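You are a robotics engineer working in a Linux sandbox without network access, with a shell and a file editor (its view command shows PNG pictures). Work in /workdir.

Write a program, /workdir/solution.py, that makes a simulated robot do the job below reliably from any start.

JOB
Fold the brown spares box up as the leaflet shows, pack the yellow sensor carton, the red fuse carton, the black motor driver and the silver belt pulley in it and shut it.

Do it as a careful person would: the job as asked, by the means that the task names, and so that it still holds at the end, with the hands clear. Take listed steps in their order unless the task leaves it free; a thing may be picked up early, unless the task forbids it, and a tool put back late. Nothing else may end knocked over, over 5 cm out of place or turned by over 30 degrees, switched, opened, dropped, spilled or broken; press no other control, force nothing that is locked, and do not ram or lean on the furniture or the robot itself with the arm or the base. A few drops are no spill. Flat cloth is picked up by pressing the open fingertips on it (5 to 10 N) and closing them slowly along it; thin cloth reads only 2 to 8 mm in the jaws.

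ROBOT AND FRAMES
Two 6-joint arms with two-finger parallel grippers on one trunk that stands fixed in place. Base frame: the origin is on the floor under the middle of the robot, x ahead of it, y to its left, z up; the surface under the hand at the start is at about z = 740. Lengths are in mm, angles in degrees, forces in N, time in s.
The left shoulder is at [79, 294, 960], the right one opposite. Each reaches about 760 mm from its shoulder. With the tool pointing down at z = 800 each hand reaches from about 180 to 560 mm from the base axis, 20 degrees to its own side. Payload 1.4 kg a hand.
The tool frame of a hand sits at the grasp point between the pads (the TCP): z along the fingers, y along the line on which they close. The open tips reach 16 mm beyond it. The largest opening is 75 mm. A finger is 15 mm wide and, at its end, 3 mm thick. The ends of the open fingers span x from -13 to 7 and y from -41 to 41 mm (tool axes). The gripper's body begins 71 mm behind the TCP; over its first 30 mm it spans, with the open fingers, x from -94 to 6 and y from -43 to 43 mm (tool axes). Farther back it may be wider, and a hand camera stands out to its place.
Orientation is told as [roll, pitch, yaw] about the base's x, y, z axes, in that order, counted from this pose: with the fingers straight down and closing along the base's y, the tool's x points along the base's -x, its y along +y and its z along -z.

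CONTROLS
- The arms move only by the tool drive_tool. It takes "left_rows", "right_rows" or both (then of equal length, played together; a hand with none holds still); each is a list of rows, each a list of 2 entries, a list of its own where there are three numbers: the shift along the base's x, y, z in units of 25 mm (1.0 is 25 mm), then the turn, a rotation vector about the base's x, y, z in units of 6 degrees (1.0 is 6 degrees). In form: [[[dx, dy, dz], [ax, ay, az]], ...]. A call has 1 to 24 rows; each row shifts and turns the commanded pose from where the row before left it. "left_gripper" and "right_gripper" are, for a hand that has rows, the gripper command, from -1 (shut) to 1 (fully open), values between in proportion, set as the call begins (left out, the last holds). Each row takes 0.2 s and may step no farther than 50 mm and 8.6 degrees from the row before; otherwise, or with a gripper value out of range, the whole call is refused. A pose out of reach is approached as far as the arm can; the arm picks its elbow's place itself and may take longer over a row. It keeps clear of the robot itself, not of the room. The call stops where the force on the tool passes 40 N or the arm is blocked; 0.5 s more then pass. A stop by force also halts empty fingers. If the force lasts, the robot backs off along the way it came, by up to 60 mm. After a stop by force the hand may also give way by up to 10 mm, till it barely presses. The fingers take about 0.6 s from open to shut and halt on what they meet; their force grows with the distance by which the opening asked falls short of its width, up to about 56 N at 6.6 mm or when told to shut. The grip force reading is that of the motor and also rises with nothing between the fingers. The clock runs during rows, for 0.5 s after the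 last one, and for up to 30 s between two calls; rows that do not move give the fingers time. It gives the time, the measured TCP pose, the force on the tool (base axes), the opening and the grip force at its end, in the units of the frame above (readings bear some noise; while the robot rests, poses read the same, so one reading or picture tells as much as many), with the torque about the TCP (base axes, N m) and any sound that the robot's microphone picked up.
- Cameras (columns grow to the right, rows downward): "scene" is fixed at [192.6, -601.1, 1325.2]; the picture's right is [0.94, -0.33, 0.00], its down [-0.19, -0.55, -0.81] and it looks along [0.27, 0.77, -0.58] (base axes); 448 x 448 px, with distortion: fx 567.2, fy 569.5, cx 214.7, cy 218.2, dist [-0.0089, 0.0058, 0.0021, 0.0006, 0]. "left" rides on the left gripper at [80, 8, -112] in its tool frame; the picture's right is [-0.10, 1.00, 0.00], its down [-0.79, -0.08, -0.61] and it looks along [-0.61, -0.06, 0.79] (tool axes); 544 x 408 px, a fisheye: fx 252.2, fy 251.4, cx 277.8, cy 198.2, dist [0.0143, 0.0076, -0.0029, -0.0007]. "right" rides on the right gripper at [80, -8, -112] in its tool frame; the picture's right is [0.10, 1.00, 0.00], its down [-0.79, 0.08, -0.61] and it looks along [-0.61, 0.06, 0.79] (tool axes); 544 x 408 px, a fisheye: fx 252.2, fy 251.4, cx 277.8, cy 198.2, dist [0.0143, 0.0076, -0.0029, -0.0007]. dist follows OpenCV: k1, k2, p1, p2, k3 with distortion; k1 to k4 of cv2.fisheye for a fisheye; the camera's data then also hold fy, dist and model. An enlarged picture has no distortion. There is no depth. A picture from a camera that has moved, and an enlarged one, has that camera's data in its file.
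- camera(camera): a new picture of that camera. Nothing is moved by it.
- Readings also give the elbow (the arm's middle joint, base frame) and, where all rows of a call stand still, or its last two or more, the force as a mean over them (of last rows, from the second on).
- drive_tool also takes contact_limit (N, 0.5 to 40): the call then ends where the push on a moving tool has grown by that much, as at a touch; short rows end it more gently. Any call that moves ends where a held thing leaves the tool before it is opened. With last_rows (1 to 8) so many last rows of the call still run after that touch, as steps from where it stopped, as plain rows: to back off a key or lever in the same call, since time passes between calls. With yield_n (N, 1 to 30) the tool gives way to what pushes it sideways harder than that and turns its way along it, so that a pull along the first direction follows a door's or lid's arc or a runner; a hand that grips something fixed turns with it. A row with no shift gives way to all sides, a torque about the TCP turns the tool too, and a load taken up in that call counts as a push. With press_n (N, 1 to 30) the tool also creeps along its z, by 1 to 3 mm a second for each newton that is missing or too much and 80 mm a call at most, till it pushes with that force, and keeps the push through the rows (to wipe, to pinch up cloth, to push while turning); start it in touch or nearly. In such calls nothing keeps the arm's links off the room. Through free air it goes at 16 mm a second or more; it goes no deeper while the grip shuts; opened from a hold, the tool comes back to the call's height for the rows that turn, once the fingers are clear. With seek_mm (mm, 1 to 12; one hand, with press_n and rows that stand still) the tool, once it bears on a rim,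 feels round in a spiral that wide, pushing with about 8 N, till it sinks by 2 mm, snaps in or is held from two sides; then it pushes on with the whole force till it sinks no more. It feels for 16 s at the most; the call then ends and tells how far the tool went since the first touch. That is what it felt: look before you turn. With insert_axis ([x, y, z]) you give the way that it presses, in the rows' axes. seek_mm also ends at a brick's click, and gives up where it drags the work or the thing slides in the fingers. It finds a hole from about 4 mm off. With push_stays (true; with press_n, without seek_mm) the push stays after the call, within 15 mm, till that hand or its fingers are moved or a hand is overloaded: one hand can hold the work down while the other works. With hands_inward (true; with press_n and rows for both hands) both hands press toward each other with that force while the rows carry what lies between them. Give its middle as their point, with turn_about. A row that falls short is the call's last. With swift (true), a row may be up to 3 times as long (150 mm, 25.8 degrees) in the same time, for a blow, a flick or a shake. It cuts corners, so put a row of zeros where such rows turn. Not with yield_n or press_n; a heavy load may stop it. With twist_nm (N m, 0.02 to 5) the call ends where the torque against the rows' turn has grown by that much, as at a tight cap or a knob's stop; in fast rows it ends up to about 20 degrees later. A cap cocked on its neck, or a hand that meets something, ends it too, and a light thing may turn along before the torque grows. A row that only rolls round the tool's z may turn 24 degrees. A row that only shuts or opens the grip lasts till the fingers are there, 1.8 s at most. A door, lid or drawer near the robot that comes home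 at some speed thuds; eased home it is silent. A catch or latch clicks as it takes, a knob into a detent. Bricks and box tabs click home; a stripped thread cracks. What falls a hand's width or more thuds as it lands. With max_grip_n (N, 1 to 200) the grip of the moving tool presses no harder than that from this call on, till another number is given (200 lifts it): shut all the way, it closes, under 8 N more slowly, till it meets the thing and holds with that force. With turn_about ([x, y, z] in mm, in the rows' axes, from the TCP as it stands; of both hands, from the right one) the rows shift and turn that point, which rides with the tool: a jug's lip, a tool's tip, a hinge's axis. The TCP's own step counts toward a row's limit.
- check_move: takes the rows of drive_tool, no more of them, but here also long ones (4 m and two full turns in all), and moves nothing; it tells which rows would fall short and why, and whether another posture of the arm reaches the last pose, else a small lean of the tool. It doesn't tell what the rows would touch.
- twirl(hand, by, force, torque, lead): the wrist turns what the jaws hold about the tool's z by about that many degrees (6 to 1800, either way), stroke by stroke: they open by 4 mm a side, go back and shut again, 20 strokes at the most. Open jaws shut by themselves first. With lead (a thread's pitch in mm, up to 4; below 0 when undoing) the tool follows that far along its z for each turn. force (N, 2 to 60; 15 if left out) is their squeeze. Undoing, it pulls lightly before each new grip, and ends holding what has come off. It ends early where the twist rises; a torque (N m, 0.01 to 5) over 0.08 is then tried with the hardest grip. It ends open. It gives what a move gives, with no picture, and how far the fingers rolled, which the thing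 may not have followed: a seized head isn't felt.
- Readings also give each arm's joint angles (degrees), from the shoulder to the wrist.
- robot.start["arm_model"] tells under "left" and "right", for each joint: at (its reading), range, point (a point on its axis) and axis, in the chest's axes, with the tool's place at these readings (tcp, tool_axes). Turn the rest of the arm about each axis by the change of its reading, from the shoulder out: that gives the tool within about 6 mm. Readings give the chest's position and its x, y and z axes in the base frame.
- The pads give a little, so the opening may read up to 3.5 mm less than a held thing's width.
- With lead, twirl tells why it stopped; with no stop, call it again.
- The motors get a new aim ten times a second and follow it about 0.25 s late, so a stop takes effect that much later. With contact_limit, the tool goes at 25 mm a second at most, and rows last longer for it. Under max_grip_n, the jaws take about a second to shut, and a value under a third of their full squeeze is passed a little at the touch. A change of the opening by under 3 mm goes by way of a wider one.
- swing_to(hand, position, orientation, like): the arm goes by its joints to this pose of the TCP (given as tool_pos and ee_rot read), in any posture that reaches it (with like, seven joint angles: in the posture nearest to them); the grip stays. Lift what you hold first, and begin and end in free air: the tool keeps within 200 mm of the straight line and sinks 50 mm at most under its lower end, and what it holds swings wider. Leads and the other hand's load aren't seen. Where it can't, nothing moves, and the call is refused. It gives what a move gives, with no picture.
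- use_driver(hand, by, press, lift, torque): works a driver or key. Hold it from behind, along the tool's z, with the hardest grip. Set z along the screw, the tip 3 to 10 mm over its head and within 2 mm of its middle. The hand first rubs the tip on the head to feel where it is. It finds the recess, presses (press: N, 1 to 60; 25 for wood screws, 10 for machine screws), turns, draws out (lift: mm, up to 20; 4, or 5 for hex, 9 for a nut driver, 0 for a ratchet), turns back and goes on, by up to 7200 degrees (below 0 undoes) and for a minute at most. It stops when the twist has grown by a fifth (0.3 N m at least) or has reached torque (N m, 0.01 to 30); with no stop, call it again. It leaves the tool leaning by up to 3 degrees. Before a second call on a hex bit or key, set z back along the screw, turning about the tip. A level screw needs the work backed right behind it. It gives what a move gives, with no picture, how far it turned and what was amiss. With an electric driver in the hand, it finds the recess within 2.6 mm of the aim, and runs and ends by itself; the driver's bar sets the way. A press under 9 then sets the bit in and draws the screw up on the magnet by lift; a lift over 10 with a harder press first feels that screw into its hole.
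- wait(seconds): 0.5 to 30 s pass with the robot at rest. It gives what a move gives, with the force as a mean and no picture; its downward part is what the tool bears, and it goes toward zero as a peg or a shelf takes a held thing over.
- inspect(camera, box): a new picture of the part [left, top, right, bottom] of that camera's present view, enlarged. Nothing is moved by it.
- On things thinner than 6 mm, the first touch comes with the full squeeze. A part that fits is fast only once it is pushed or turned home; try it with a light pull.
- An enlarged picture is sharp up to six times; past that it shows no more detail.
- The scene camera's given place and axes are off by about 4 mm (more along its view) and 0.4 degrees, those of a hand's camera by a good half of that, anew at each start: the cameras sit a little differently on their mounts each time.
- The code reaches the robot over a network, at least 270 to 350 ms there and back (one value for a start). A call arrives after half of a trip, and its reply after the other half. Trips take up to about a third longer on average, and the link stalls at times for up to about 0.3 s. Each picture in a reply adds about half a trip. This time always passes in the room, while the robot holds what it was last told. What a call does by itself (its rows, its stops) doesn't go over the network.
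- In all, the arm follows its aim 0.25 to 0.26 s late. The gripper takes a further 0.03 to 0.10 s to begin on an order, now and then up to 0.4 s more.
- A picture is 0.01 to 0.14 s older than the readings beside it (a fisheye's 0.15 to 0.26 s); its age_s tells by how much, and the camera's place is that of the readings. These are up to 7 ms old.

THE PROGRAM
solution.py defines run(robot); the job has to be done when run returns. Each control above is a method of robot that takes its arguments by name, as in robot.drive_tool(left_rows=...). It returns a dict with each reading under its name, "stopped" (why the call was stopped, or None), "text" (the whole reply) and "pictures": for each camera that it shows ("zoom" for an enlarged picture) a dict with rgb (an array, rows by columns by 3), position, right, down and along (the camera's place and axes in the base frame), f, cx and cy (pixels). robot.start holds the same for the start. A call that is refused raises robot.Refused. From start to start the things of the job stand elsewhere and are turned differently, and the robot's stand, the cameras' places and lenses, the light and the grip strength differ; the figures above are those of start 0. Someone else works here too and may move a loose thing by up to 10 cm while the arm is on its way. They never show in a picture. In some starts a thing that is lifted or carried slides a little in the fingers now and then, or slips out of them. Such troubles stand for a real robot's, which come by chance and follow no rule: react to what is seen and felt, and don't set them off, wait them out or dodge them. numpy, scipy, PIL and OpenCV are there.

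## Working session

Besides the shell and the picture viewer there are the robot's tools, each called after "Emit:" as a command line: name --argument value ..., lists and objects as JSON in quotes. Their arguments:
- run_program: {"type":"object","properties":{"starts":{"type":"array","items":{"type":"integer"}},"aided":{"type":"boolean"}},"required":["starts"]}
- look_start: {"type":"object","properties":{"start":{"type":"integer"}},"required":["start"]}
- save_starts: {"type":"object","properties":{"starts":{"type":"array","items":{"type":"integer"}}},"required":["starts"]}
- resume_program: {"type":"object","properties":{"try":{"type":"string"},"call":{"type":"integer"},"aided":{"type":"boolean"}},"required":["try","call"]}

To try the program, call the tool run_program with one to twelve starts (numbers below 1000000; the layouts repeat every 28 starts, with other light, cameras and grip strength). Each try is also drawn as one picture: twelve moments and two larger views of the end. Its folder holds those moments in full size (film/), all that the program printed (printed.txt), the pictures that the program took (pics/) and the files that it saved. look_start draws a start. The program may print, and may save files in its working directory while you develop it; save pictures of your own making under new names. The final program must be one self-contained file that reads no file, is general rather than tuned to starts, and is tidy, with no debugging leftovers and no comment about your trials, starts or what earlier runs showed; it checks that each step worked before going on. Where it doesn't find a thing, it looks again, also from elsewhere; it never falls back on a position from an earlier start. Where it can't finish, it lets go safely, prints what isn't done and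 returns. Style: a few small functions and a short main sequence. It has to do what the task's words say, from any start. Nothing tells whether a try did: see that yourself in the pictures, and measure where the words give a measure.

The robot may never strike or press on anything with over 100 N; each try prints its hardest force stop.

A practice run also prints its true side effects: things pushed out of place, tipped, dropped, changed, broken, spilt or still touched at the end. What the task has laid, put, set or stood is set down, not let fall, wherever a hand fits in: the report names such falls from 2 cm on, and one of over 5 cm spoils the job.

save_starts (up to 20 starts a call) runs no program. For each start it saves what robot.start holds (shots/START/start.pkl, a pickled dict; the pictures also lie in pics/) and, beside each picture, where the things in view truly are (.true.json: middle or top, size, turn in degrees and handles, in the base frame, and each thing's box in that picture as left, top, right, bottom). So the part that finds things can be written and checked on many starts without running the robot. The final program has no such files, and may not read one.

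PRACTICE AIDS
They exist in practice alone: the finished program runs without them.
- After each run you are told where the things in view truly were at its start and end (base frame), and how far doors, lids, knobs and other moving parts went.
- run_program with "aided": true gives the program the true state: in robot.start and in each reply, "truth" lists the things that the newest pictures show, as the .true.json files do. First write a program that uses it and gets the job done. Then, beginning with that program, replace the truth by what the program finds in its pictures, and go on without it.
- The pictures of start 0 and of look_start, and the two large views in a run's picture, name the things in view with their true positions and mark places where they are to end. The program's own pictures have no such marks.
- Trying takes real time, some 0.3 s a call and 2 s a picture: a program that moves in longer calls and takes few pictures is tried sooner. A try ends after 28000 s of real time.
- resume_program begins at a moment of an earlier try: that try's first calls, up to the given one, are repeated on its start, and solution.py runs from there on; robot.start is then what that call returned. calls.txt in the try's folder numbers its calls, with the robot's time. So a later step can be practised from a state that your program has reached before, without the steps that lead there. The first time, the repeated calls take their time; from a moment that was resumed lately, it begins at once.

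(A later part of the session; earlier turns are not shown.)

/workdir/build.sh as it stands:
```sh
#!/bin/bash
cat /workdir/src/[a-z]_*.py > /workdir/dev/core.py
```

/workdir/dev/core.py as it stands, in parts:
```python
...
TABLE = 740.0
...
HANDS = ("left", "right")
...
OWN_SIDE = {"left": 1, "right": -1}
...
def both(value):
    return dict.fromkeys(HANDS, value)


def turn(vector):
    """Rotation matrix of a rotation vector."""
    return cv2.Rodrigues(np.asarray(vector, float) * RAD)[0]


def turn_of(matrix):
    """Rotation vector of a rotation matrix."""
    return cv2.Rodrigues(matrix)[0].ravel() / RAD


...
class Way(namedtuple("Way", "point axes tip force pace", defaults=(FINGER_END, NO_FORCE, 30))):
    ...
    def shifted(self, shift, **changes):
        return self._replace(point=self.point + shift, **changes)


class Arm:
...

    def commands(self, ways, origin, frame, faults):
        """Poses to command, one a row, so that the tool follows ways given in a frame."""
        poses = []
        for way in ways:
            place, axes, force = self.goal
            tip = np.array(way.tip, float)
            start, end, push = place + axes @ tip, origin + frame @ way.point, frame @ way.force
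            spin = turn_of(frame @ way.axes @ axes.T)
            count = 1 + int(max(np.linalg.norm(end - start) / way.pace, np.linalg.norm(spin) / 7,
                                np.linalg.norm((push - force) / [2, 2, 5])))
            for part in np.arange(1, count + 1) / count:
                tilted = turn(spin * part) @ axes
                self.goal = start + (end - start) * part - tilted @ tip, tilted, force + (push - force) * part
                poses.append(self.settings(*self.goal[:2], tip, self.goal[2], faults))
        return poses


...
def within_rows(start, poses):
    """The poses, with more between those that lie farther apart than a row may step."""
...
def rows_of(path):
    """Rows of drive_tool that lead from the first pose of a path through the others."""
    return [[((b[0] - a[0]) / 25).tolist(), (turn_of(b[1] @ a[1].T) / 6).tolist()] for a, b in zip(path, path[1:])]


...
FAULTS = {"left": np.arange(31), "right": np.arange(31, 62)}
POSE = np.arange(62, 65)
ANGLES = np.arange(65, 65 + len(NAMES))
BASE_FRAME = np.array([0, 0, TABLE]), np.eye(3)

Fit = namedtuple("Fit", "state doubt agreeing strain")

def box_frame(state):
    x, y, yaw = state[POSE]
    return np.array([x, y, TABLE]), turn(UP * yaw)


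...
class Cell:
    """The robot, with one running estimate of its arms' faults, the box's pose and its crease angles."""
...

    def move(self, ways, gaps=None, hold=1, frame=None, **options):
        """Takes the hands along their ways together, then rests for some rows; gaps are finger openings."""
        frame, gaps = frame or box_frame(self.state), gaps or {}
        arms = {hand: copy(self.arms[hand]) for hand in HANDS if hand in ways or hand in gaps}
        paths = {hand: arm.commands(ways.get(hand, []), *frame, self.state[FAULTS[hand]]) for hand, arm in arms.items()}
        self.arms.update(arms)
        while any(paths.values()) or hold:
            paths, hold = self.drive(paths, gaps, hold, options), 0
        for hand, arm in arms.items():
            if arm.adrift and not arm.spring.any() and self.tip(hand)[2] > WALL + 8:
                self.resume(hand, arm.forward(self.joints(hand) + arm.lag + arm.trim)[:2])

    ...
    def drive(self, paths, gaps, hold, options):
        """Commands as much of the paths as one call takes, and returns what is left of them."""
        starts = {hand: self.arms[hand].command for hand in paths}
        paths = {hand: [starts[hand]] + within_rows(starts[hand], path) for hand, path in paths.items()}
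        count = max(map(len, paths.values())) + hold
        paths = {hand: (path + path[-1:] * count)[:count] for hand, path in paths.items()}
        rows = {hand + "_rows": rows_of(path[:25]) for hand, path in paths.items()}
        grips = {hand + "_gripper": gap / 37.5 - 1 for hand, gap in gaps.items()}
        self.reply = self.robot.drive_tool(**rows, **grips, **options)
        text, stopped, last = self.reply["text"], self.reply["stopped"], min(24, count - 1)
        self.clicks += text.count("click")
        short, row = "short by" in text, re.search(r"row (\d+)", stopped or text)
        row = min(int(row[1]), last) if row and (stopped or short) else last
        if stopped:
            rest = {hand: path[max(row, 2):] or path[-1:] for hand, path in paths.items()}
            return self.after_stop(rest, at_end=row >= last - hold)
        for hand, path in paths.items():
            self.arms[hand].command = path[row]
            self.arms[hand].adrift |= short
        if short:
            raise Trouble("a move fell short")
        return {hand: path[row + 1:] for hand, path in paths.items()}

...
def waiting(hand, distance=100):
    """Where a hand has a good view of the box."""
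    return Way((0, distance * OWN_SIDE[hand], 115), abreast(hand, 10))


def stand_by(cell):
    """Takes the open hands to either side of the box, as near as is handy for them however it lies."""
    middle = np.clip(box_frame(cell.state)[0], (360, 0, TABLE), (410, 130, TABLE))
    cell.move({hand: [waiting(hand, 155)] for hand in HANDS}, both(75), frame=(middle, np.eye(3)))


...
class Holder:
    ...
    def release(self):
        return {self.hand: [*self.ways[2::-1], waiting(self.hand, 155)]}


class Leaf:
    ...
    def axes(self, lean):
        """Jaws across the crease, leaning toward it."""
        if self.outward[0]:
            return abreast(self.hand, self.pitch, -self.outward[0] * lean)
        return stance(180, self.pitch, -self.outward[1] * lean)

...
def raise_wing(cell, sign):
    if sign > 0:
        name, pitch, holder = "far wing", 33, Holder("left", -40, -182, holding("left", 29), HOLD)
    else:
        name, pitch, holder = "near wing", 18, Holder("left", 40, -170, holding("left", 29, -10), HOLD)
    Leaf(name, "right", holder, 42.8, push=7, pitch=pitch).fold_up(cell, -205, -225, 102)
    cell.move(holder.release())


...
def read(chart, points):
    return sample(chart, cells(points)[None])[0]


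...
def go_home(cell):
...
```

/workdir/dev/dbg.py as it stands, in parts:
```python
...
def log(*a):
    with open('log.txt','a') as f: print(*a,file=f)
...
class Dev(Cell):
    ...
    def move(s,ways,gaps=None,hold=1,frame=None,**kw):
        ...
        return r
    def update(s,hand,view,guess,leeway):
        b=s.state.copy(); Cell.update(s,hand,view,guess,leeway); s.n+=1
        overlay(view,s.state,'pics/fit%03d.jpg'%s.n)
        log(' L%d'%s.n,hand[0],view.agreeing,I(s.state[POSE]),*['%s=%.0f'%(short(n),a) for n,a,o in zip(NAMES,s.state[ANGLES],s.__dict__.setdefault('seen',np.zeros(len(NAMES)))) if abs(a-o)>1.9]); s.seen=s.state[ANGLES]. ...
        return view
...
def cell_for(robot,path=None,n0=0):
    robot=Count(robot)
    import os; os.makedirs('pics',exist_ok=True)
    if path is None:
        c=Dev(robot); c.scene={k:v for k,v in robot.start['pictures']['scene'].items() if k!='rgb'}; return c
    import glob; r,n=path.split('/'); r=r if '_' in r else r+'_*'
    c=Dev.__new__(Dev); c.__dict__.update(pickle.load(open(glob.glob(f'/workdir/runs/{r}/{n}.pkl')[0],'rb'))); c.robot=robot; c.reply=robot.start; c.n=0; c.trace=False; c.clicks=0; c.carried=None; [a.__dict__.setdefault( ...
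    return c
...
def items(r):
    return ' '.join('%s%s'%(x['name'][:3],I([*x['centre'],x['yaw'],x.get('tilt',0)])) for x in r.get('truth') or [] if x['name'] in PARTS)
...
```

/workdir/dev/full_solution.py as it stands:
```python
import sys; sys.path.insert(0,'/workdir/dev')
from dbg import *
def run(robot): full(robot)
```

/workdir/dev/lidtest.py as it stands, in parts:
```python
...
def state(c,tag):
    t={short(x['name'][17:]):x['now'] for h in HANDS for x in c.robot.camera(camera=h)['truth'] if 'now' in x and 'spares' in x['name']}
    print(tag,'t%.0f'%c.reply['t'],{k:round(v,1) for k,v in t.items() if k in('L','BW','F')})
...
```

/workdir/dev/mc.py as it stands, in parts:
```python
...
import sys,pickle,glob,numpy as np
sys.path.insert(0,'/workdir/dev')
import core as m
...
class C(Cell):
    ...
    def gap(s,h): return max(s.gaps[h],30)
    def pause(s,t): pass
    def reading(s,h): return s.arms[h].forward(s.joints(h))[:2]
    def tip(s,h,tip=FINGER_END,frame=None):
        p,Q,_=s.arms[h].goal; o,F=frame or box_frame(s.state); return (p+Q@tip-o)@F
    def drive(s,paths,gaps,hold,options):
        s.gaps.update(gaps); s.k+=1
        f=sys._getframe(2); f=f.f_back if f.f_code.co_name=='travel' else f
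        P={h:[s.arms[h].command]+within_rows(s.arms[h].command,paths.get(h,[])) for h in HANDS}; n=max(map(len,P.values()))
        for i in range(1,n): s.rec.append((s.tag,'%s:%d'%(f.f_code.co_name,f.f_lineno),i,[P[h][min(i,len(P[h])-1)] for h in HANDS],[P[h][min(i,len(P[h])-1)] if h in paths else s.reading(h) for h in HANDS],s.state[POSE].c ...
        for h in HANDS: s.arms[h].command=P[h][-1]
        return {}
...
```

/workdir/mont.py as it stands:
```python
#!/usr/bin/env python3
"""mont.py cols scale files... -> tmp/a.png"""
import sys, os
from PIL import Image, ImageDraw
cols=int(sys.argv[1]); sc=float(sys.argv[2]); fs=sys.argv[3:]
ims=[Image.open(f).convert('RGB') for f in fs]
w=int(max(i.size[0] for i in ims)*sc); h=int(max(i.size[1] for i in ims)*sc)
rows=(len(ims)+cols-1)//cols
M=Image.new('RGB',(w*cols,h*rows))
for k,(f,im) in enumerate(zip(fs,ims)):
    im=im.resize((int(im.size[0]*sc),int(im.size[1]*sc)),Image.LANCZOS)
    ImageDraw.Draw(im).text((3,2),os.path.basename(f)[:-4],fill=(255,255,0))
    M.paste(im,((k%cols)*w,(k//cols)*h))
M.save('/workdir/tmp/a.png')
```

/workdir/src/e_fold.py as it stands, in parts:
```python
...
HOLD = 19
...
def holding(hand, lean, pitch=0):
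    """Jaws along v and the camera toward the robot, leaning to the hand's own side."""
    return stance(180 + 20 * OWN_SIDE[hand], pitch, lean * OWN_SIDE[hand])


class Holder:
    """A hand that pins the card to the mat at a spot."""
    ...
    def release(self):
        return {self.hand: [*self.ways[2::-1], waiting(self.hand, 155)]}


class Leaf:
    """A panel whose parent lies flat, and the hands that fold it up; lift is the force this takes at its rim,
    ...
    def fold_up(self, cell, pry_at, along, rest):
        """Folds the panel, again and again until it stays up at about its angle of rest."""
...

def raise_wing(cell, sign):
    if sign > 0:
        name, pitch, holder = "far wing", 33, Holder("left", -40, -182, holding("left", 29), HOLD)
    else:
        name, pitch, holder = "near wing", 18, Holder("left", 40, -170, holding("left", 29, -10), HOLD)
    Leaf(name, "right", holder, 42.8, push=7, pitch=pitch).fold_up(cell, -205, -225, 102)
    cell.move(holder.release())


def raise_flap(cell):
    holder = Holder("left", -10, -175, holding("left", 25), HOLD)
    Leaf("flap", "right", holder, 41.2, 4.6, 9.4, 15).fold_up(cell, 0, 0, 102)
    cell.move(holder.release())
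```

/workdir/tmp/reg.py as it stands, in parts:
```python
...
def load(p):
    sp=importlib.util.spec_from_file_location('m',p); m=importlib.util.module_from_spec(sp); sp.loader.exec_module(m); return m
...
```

View /workdir/tmp/a.png

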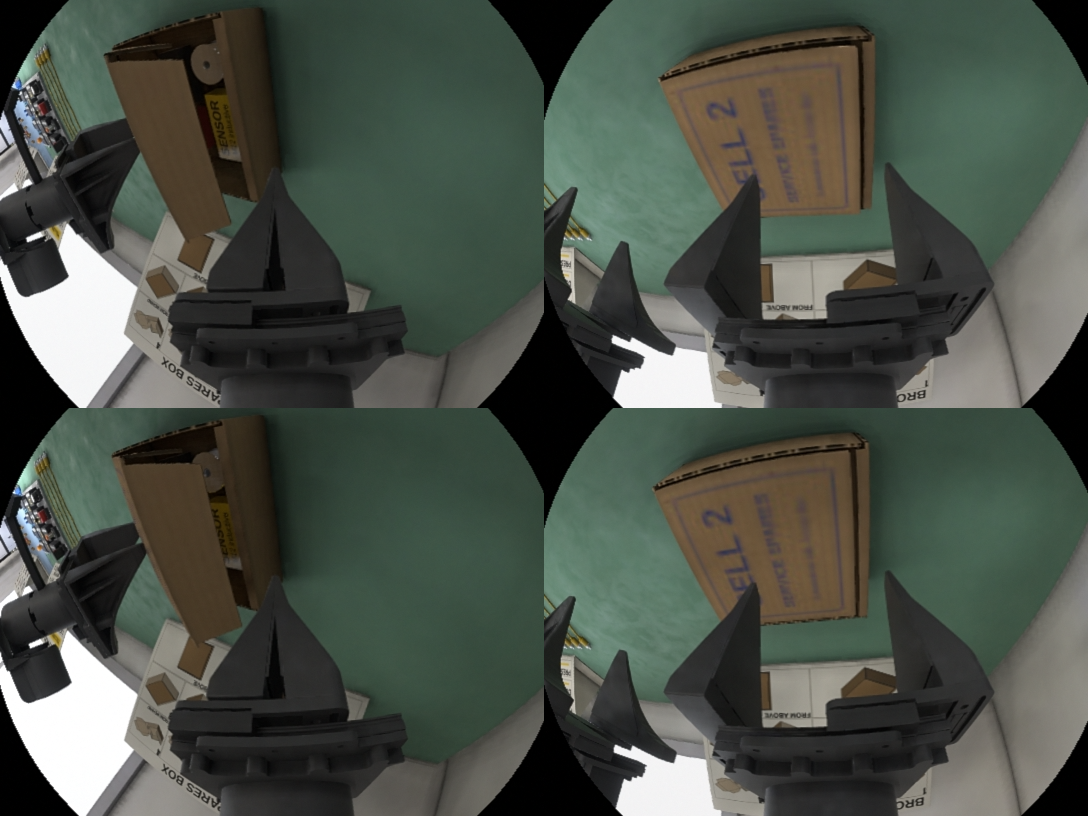

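```bash
cd /workdir && ls runs/108_start21/pics | grep png | sed -n '14,20p' | tr '\n' ' '; ./mont.py 2 1 runs/108_start21/pics/{072_left,085_left}.png runs/108_start21/film/04_193s.png; grep -n "STEP 0" -A130 runs/109_start21/log.txt | grep -A14 "l(151" | head -40 | cut -c1-120; grep " l " runs/109_start21/stretch.txt | sed -n '8,24p'
```

```text
036_left.png 049_left.png 052_right.png 054_right.png 067_right.png 070_left.png 072_left.png t127 l 38 4.0 (0,3,2,-1,1,0) (-2,57,71,36,88,-2) (1,0,10) 11 
t128 l 3 0.7 (0,0,1,0,0,0) (-2,57,71,37,88,-2) (0,1,2) 1 
t130 l 2 0.5 (0,0,1,0,0,0) (-2,57,71,37,89,-2) (1,0,1) 0 
t143 l 17 2.3 (0,2,1,-1,0,0) (24,18,140,18,79,-65) (0,0,10) 10 
t146 l 19 2.7 (-1,2,-1,-4,-1,-2) (13,40,103,34,79,-76) (-7,0,8) 13 
t164 l 34 4.4 (0,2,1,0,1,0) (20,54,80,28,61,-64) (-2,1,9) 11 
t167 l 30 3.8 (1,2,1,0,1,0) (20,52,84,26,61,-64) (1,2,8) 9 
t170 l 75 15.3 (2,1,2,10,-4,2) (21,50,87,24,60,-63) (5,3,2) 7 
t173 l 11 3.1 (0,1,0,2,-1,1) (26,39,105,20,61,-61) (-1,0,2) 11 
t180 l 27 2.3 (0,2,2,-2,1,0) (16,70,46,66,53,-68) (2,-1,6) 12 
t186 l 26 5.6 (1,0,2,3,-2,2) (19,48,81,54,52,-64) (8,0,1) 23 
t187 l 16 3.1 (1,-1,2,1,-1,1) (20,46,86,51,52,-63) (6,1,1) 2 
t189 l 13 1.7 (1,0,1,-1,0,1) (20,44,91,44,52,-62) (5,1,3) 3 
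t190 l 25 4.3 (1,1,2,0,1,1) (20,44,91,44,52,-62) (4,1,6) 1 
t191 l 37 6.7 (1,2,3,1,1,1) (20,44,91,44,52,-62) (5,2,8) 1 
t192 l 49 9.5 (1,3,3,3,2,1) (20,44,92,44,52,-62) (6,1,9) 1 
t193 l 60 11.7 (1,4,3,4,2,1) (20,44,92,43,52,-62) (6,1,13) 1 
```

View /workdir/tmp/a.png

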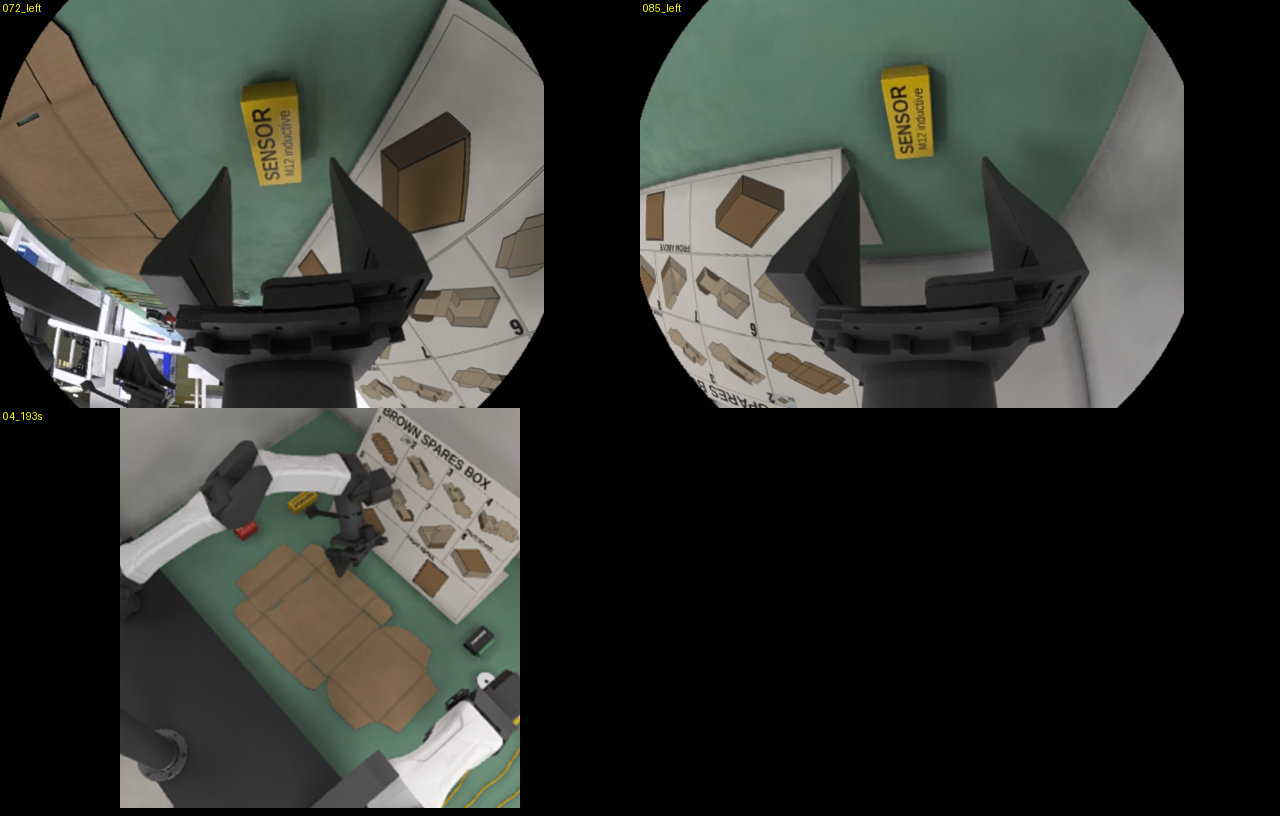

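```bash
cd /workdir && cat > solution.py <<'E'
import sys; sys.path.insert(0,'/workdir/dev')
from dbg import *
def brief(t): return re.sub(r'\s+',' ',t)[:260]
def run(robot):
    c=cell_for(robot); go_home(c); c.state[POSE]=400,30,0; stand_by(c)
    recs=pickle.load(open('/workdir/tmp/recs.pkl','rb'))
    for rec,where in zip(recs,('pinch_roll:1047','pry:825','pry:825')):
        for j in 3,4:
            P=[r[j] for r in rec if r[1]==where]
            rows={h+'_rows':rows_of([c.arms[h].command,(P[0][k][0]+60*V*OWN_SIDE[h],P[0][k][1])]+[p[k] for p in P]) for k,h in enumerate(HANDS)}
            t=time.time(); print(where,j,brief(robot.check_move(**rows)['text']),round(time.time()-t,2))
    c.move({'left':[waiting('left',60)]},hold=3)
    print(c.reading('right')[0])
    rows=[[[0,1.6,0],[0,0,0]]]*4
    print(brief(robot.check_move(right_rows=rows)['text']))
    r=robot.drive_tool(right_rows=rows); print([l for l in r['text'].split('\n') if 'short' in l],r['right_tool_pos'])
    n=int(re.search(r'row (\d+)',r['text'])[1])
    r=robot.drive_tool(right_rows=[[[0,-1.6,0],[0,0,0]]]*n+[[[0,0,0],[0,0,0]]]*3); print([l for l in r['text'].split('\n') if 'short' in l],r['right_tool_pos'])
E
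```

```text
(no output)
```

Emit:
run_program --starts '[19]' --aided true

```text
start 19: the program ran to its end; ended at 13 s after 13 calls; force stops 0; side effects: none; picture: runs/110_start19/film.png
truly, at the start (base frame, mm): brown spares box middle [416.0, 80.0, 741.0], turned 174.0 degrees; yellow sensor carton middle [625.0, 171.0, 750.0], turned 166.0 degrees; brown spares box inside top [415.0, 79.0, 743.0], turned 174.0 degrees; red fuse carton middle [631.0, 46.0, 750.0], turned -90.0 degrees; black motor driver middle [611.0, -39.0, 749.0], turned -137.0 degrees; silver belt pulley middle [569.0, -194.0, 750.0], turned 176.0 degrees; brown spares box right front ear middle [318.0, 194.0, 741.0], turned to -0.0 degrees (shut 90.0, open 0.0); brown spares box front wall middle [427.0, 182.0, 741.0], turned to -0.0 degrees (shut 90.0, open 0.0); brown spares box wall top middle [430.0, 211.0, 741.0], turned to -0.0 degrees (shut 90.0, open 0.0); brown spares box inner wall middle [433.0, 239.0, 741.0], turned to -0.0 degrees (shut 90.0, open 0.0); brown spares box right side middle [306.0, 92.0, 741.0], turned to -0.0 degrees (shut 90.0, open 0.0); brown spares box right lid wing middle [295.0, -110.0, 741.0], turned to 0.0 degrees (shut 90.0, open 0.0); brown spares box lid middle [394.0, -118.0, 741.0], turned to 0.0 degrees (shut 90.0, open 0.0); brown spares box lid flap middle [384.0, -209.0, 741.0], turned to 0.0 degrees (shut 90.0, open 0.0); brown spares box right back ear middle [296.0, -9.0, 741.0], turned to 0.0 degrees (shut 90.0, open 0.0); brown spares box back wall middle [404.0, -21.0, 741.0], turned to -0.0 degrees (shut 90.0, open 0.0)
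truly, at the end (base frame, mm): brown spares box middle [416.0, 80.0, 741.0], turned 174.0 degrees; yellow sensor carton middle [625.0, 171.0, 750.0], turned 166.0 degrees; brown spares box inside top [415.0, 79.0, 743.0], turned 174.0 degrees; red fuse carton middle [631.0, 46.0, 750.0], turned -90.0 degrees; black motor driver middle [611.0, -39.0, 749.0], turned -137.0 degrees; silver belt pulley middle [569.0, -194.0, 750.0], turned 176.0 degrees; brown spares box lid flap middle [384.0, -209.0, 741.0], turned to 0.0 degrees (shut 90.0, open 0.0); brown spares box lid middle [394.0, -118.0, 741.0], turned to 0.0 degrees (shut 90.0, open 0.0); brown spares box left lid wing middle [492.0, -132.0, 741.0], turned to 0.0 degrees (shut 90.0, open 0.0); brown spares box right side middle [306.0, 92.0, 741.0], turned to -0.0 degrees (shut 90.0, open 0.0); brown spares box front wall middle [427.0, 182.0, 741.0], turned to -0.0 degrees (shut 90.0, open 0.0); brown spares box right lid wing middle [295.0, -110.0, 741.0], turned to 0.0 degrees (shut 90.0, open 0.0); brown spares box back wall middle [404.0, -21.0, 741.0], turned to -0.0 degrees (shut 90.0, open 0.0); brown spares box wall top middle [430.0, 211.0, 741.0], turned to -0.0 degrees (shut 90.0, open 0.0); brown spares box right front ear middle [318.0, 194.0, 741.0], turned to -0.0 degrees (shut 90.0, open 0.0); brown spares box left side middle [525.0, 69.0, 741.0], turned to -0.0 degrees (shut 90.0, open 0.0)
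truly, parts that move: brown spares box right front ear turns from 90 (shut) to 0 (open) degrees: -0 at the start, -0 to -0 on the way, -0 at the end; brown spares box front wall turns from 90 (shut) to 0 (open) degrees: -0 at the start, -0 to -0 on the way, -0 at the end; brown spares box wall top turns from 90 (shut) to 0 (open) degrees: -0 at the start, -0 to -0 on the way, -0 at the end; brown spares box inner wall turns from 90 (shut) to 0 (open) degrees: -0 at the start, -0 to -0 on the way, -0 at the end; brown spares box right side turns from 90 (shut) to 0 (open) degrees: -0 at the start, -0 to -0 on the way, -0 at the end; brown spares box right lid wing turns from 90 (shut) to 0 (open) degrees: 0 at the start, 0 to 0 on the way, 0 at the end; brown spares box lid turns from 90 (shut) to 0 (open) degrees: 0 at the start, 0 to 0 on the way, 0 at the end; brown spares box lid flap turns from 90 (shut) to 0 (open) degrees: 0 at the start, 0 to 0 on the way, 0 at the end
pinch_roll:1047 3 right hand would fall short: row 7, 8, 9, 10 (row 7: the arm would meet the other arm; short by 9.0 mm and 0.0 degrees; another posture of the arm reaches the last pose) 0.59
pinch_roll:1047 4 right hand would fall short: row 8, 9 (row 8: the arm would meet the other arm; short by 23.0 mm and 0.0 degrees; another posture of the arm reaches the last pose) 0.29
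pry:825 3 left hand would fall short: row 2, 3 (row 2: the arm would meet the other arm; short by 8.0 mm and 0.0 degrees; another posture of the arm reaches the last pose) 0.28
pry:825 4 every row is in reach 0.2
pry:825 3 left hand would fall short: row 2, 3, 4, 5, 6, 7, 8 (row 2: the arm would meet the other arm; short by 8.0 mm and 0.0 degrees; another posture of the arm reaches the last pose) 0.26
pry:825 4 every row is in reach 0.3
[ 402.5 -125.8  869.7]
right hand would fall short: row 2, 3, 4 (row 2: the arm would meet the other arm; short by 40.0 mm and 0.0 degrees; no clear posture reaches the last pose from here)
['right hand out of reach, approached as far as the arm can: row 2 (row 2: the arm would meet the other arm; short by 40.0 mm and 0.0 degrees)'] [405.3, -86.4, 872.1]
[] [401.0, -167.8, 863.1]
```

```bash
cd /workdir && python3 - <<'E'
p='src/c_arm.py'; s=open(p).read()
s=s.replace('''    def commands(self, ways, origin, frame, faults):
        """Poses to command, one a row, so that the tool follows ways given in a frame."""''','''    def commands(self, ways, origin, frame, faults, lean=np.zeros(3)):
        """Poses to command, one a row, so that the tool follows ways given in a frame, turned further by lean."""''')
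s=s.replace("spin = turn_of(frame @ way.axes @ axes.T)","spin = turn_of(turn(lean) @ frame @ way.axes @ axes.T)")
open(p,'w').write(s)
p='src/d_cell.py'; s=open(p).read()
s=s.replace('''BASE_FRAME = np.array([0, 0, TABLE]), np.eye(3)
''','''BASE_FRAME = np.array([0, 0, TABLE]), np.eye(3)
AWAY_FROM = {"other arm": {"left": -2.5 * U, "right": 2.5 * U}, "robot's body": both(4 * V)}
''')
old=s[s.index('    def move(self, ways'):s.index('        self.arms.update(arms)')]
new='''    def in_step(self, paths, hold=0):
        """The paths from the present commands on, row by row and equally long, and that length."""
        starts = {hand: self.arms[hand].command for hand in paths}
        paths = {hand: [starts[hand]] + within_rows(starts[hand], path) for hand, path in paths.items()}
        count = max(map(len, paths.values())) + hold
        return {hand: (path + path[-1:] * count)[:count] for hand, path in paths.items()}, count

    def obstacle(self, paths):
        """What of the robot the arms would meet on their paths, or None."""
        paths, count = self.in_step(paths)
        picks = np.linspace(0, count - 1, min(count, 25)).round().astype(int)
        rows = {hand + "_rows": rows_of([path[k] for k in picks]) for hand, path in paths.items()}
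        text = self.robot.check_move(**rows)["text"] if count > 1 else ""
        return next((name for name in AWAY_FROM if name in text), None)

    def plan(self, ways, frame):
        """The arms after their ways, and their paths; the hands lean away from what of the robot they would meet."""
        leans = both(np.zeros(3))
        for _ in range(5):
            arms = {hand: copy(self.arms[hand]) for hand in ways}
            paths = {hand: arm.commands(ways[hand], *frame, self.state[FAULTS[hand]], leans[hand])
                     for hand, arm in arms.items()}
            obstacle = self.obstacle(paths)
            if not obstacle:
                break
            leans = {hand: leans[hand] + AWAY_FROM[obstacle][hand] for hand in HANDS}
        return arms, paths

    def move(self, ways, gaps=None, hold=1, frame=None, **options):
        """Takes the hands along their ways together, then rests for some rows; gaps are finger openings."""
        frame, gaps = frame or box_frame(self.state), gaps or {}
        arms, paths = self.plan({hand: ways.get(hand, []) for hand in HANDS if hand in ways or hand in gaps}, frame)
'''
s=s.replace(old,new)
old=s[s.index('        starts = {hand: self.arms[hand].command for hand in paths}',s.index('def drive')):s.index('        rows = {hand + "_rows": rows_of(path[:25])')]
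i=s.index('def drive'); s=s[:i]+s[i:].replace(old,'        paths, count = self.in_step(paths, hold)\n',1)
open(p,'w').write(s)
p='src/e_fold.py'; s=open(p).read()
s=s.replace('''        return {self.hand: [*self.ways[2::-1], waiting(self.hand, 155)]}
''','''        _, above, touch, *_ = self.ways
        return {self.hand: [touch, above, above.shifted(-70 * above.axes[:, 2]), waiting(self.hand, 155)]}
''').replace('"far wing", 33,','"far wing", 35,')
open(p,'w').write(s)
s=open('dev/dbg.py').read()
s=s.replace("    def update(s,hand,view,guess,leeway):","""    def obstacle(s,paths):
        o=Cell.obstacle(s,paths)
        if o: log('OBSTACLE',o)
        return o
    def update(s,hand,view,guess,leeway):""")
open('dev/dbg.py','w').write(s)
s=open('dev/mc.py').read()
s=s.replace("    def pause(s,t): pass","    def pause(s,t): pass\n    def obstacle(s,p): return None")
open('dev/mc.py','w').write(s)
E
./build.sh; grep -n "def both" -A3 dev/core.py; grep -n "def drive" -A8 dev/core.py
for d in runs/09[4-8]* runs/109*; do [ -f $d/log.txt ] && echo $d $(awk '/^STEP/{s=$2} /\(-?1[0-9][0-9],(-205|0),(2[0-9]|3[0-9]|4[0-9])\)e.* b|\(0,-[23][0-9][0-9],(2[0-9]|3[0-9])\)e.* b|\(0,1[0-9][0-9],(6[0-9]|7[0-9])\)e.* b[-0-9.]+( [A-Z(]|$| $)/{n[s]++} END{for(k=0;k<8;k++) printf "%d:%d ",k,n[k]}' $d/log.txt) $(grep -c PRINT $d/log.txt); done
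```

```text
30:def both(value):
31-    return dict.fromkeys(HANDS, value)
32-
33-
565:    def drive(self, paths, gaps, hold, options):
566-        """Commands as much of the paths as one call takes, and returns what is left of them."""
567-        paths, count = self.in_step(paths, hold)
568-        rows = {hand + "_rows": rows_of(path[:25]) for hand, path in paths.items()}
569-        grips = {hand + "_gripper": gap / 37.5 - 1 for hand, gap in gaps.items()}
570-        self.reply = self.robot.drive_tool(**rows, **grips, **options)
571-        text, stopped, last = self.reply["text"], self.reply["stopped"], min(24, count - 1)
572-        self.clicks += text.count("click")
573-        short, row = "short by" in text, re.search(r"row (\d+)", stopped or text)
runs/094_start32 0:0 1:0 2:0 3:0 4:0 5:2 6:1 7:3 5
runs/095_start33 0:1 1:1 2:0 3:0 4:3 5:2 6:1 7:4 5
runs/095_start34 0:1 1:1 2:0 3:0 4:3 5:2 6:1 7:3 7
runs/096_start35 0:1 1:1 2:0 3:0 4:3 5:2 6:1 7:3 2
runs/096_start62 0:1 1:1 2:0 3:0 4:3 5:2 6:1 7:3 1
runs/097_start64 0:1 1:1 2:0 3:0 4:3 5:2 6:1 7:3 0
runs/097_start67 0:0 1:0 2:0 3:0 4:0 5:0 6:0 7:0 4
runs/098_start89 0:1 1:1 2:0 3:0 4:3 5:2 6:1 7:3 0
runs/098_start95 0:1 1:1 2:0 3:0 4:3 5:2 6:1 7:3 5
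runs/109_start19 0:1 1:1 2:0 3:0 4:3 5:2 6:1 7:3 1
runs/109_start20 0:1 1:1 2:0 3:0 4:3 5:3 6:1 7:3 0
runs/109_start21 0:1 1:1 2:0 3:0 4:3 5:6 6:1 7:3 1
```

```bash
cd /workdir && for d in runs/0[7-9]* runs/109*; do [ -f $d/log.txt ] && grep -q "r(-113,-205" $d/log.txt && echo $d $(grep -B1 "r(-113,-205" $d/log.txt | grep -v "^--" | sed -E 's/^t[0-9]+ r\(-122,-205,(-?[0-9]+)\)(e\([^)]*\)).*/\1\2/; s/^t[0-9]+ r\(-113[^)]*\)e\([^)]*\) b[-0-9.]+ ?(\([^)]*\))? ?(NG=[0-9]+)?.*/>\2;/' | tr -d '\n'); done
```

```text
runs/075_start10 -2e(-2,1,0)>;-2e(-3,-2,0)>NG=7;-2e(-4,-4,0)>NG=46;
runs/076_start10 -1e(0,0,0)>NG=8;-2e(-5,-4,-1)>NG=54;
runs/082_start28 -1e(0,-1,-1)>NG=9;-1e(-4,-1,0)>NG=52;
runs/082_start29 -3e(1,-2,1)>;-4e(-4,-5,0)>;-3e(-2,-2,0)>NG=6;-3e(-5,-2,-1)>NG=63;
runs/088_start30 0e(-4,-5,1)>;0e(-4,-1,1)>;-1e(-2,-1,0)>NG=7;
runs/093_start31 -3e(-1,5,3)>;-3e(-3,4,2)>;-3e(-1,4,2)>;-3e(-2,3,2)>;-3e(-3,2,1)>NG=5;-3e(-5,0,1)>NG=49;
runs/093_start32 -3e(-1,6,2)>NG=16;-3e(-2,5,1)>NG=5;-3e(-2,4,2)>NG=45;
runs/094_start32 -3e(-1,-2,1)>NG=6;-3e(-4,-5,1)>NG=56;
runs/095_start33 -3e(-1,1,2)>;-4e(-2,-1,1)>NG=9;
runs/095_start34 -2e(-1,-2,1)>;-2e(-3,-2,0)>NG=9;
runs/096_start35 -2e(-2,0,0)>NG=3;-2e(-4,-1,0)>NG=47;
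runs/096_start62 -3e(-2,0,0)>NG=4;-3e(-5,0,1)>NG=45;
runs/097_start64 -2e(-2,-1,1)>NG=4;-2e(-5,-1,0)>NG=55;
runs/098_start89 -2e(-3,0,1)>NG=4;-3e(-5,1,1)>NG=49;
runs/098_start95 -3e(-3,1,1)>NG=7;-3e(-7,2,1)>NG=54;
runs/109_start19 -4e(-2,-3,2)>;-3e(-3,-7,0)>NG=6;
runs/109_start20 -3e(0,2,2)>;-3e(-2,-2,2)>NG=3;-3e(-2,-2,0)>NG=46;
runs/109_start21 -3e(-2,-5,1)>;-2e(-3,-5,1)>;-3e(-2,-3,1)>;-2e(-3,-4,0)>;-2e(-3,-4,1)>;-3e(-3,-4,1)>NG=38;
```

```bash
cd /workdir && python3 - <<'E'
p='src/e_fold.py'; s=open(p).read()
old=s[s.index('def raise_wing'):s.index('def raise_flap')]
new='''def raise_wing(cell, sign):
    if sign > 0:
        name, push, pitch, holder = "far wing", 7, 35, Holder("left", -40, -182, holding("left", 29), HOLD)
    else:
        name, push, pitch, holder = "near wing", 8.3, 18, Holder("left", 40, -170, holding("left", 29, -10), HOLD)
    Leaf(name, "right", holder, 42.8, push=push, pitch=pitch).fold_up(cell, -205, -225, 102)
    cell.move(holder.release())


'''
open(p,'w').write(s.replace(old,new))
E
./build.sh; cp dev/full_solution.py solution.py; python3 tmp/mcs.py "[0,1,2,3,4,5,6,7]" 2; rm -rf runs/10[0-7]*/pics
```

```text
far side w pry:851 cmd 20/32 (7,19) meas 0/5 (7,9) plate 60/68
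near side  land:824 cmd 57/63 (13,2) meas 47/52 (13,6) plate 12/15
near side  pry:851 cmd 40/41 (26,6) meas 3/11 (13,2) plate 94/95
front wall pinch_roll:1073 cmd 14/18 (21,19) meas 16/18 (21,19) plate 105/128
near wing  pry:851 cmd 42/43 (27,6) meas -0/9 (13,2) plate 120/161
flap up pry:851 cmd 19/26 (22,9) meas 16/23 (22,19) plate 105/108
[]
```

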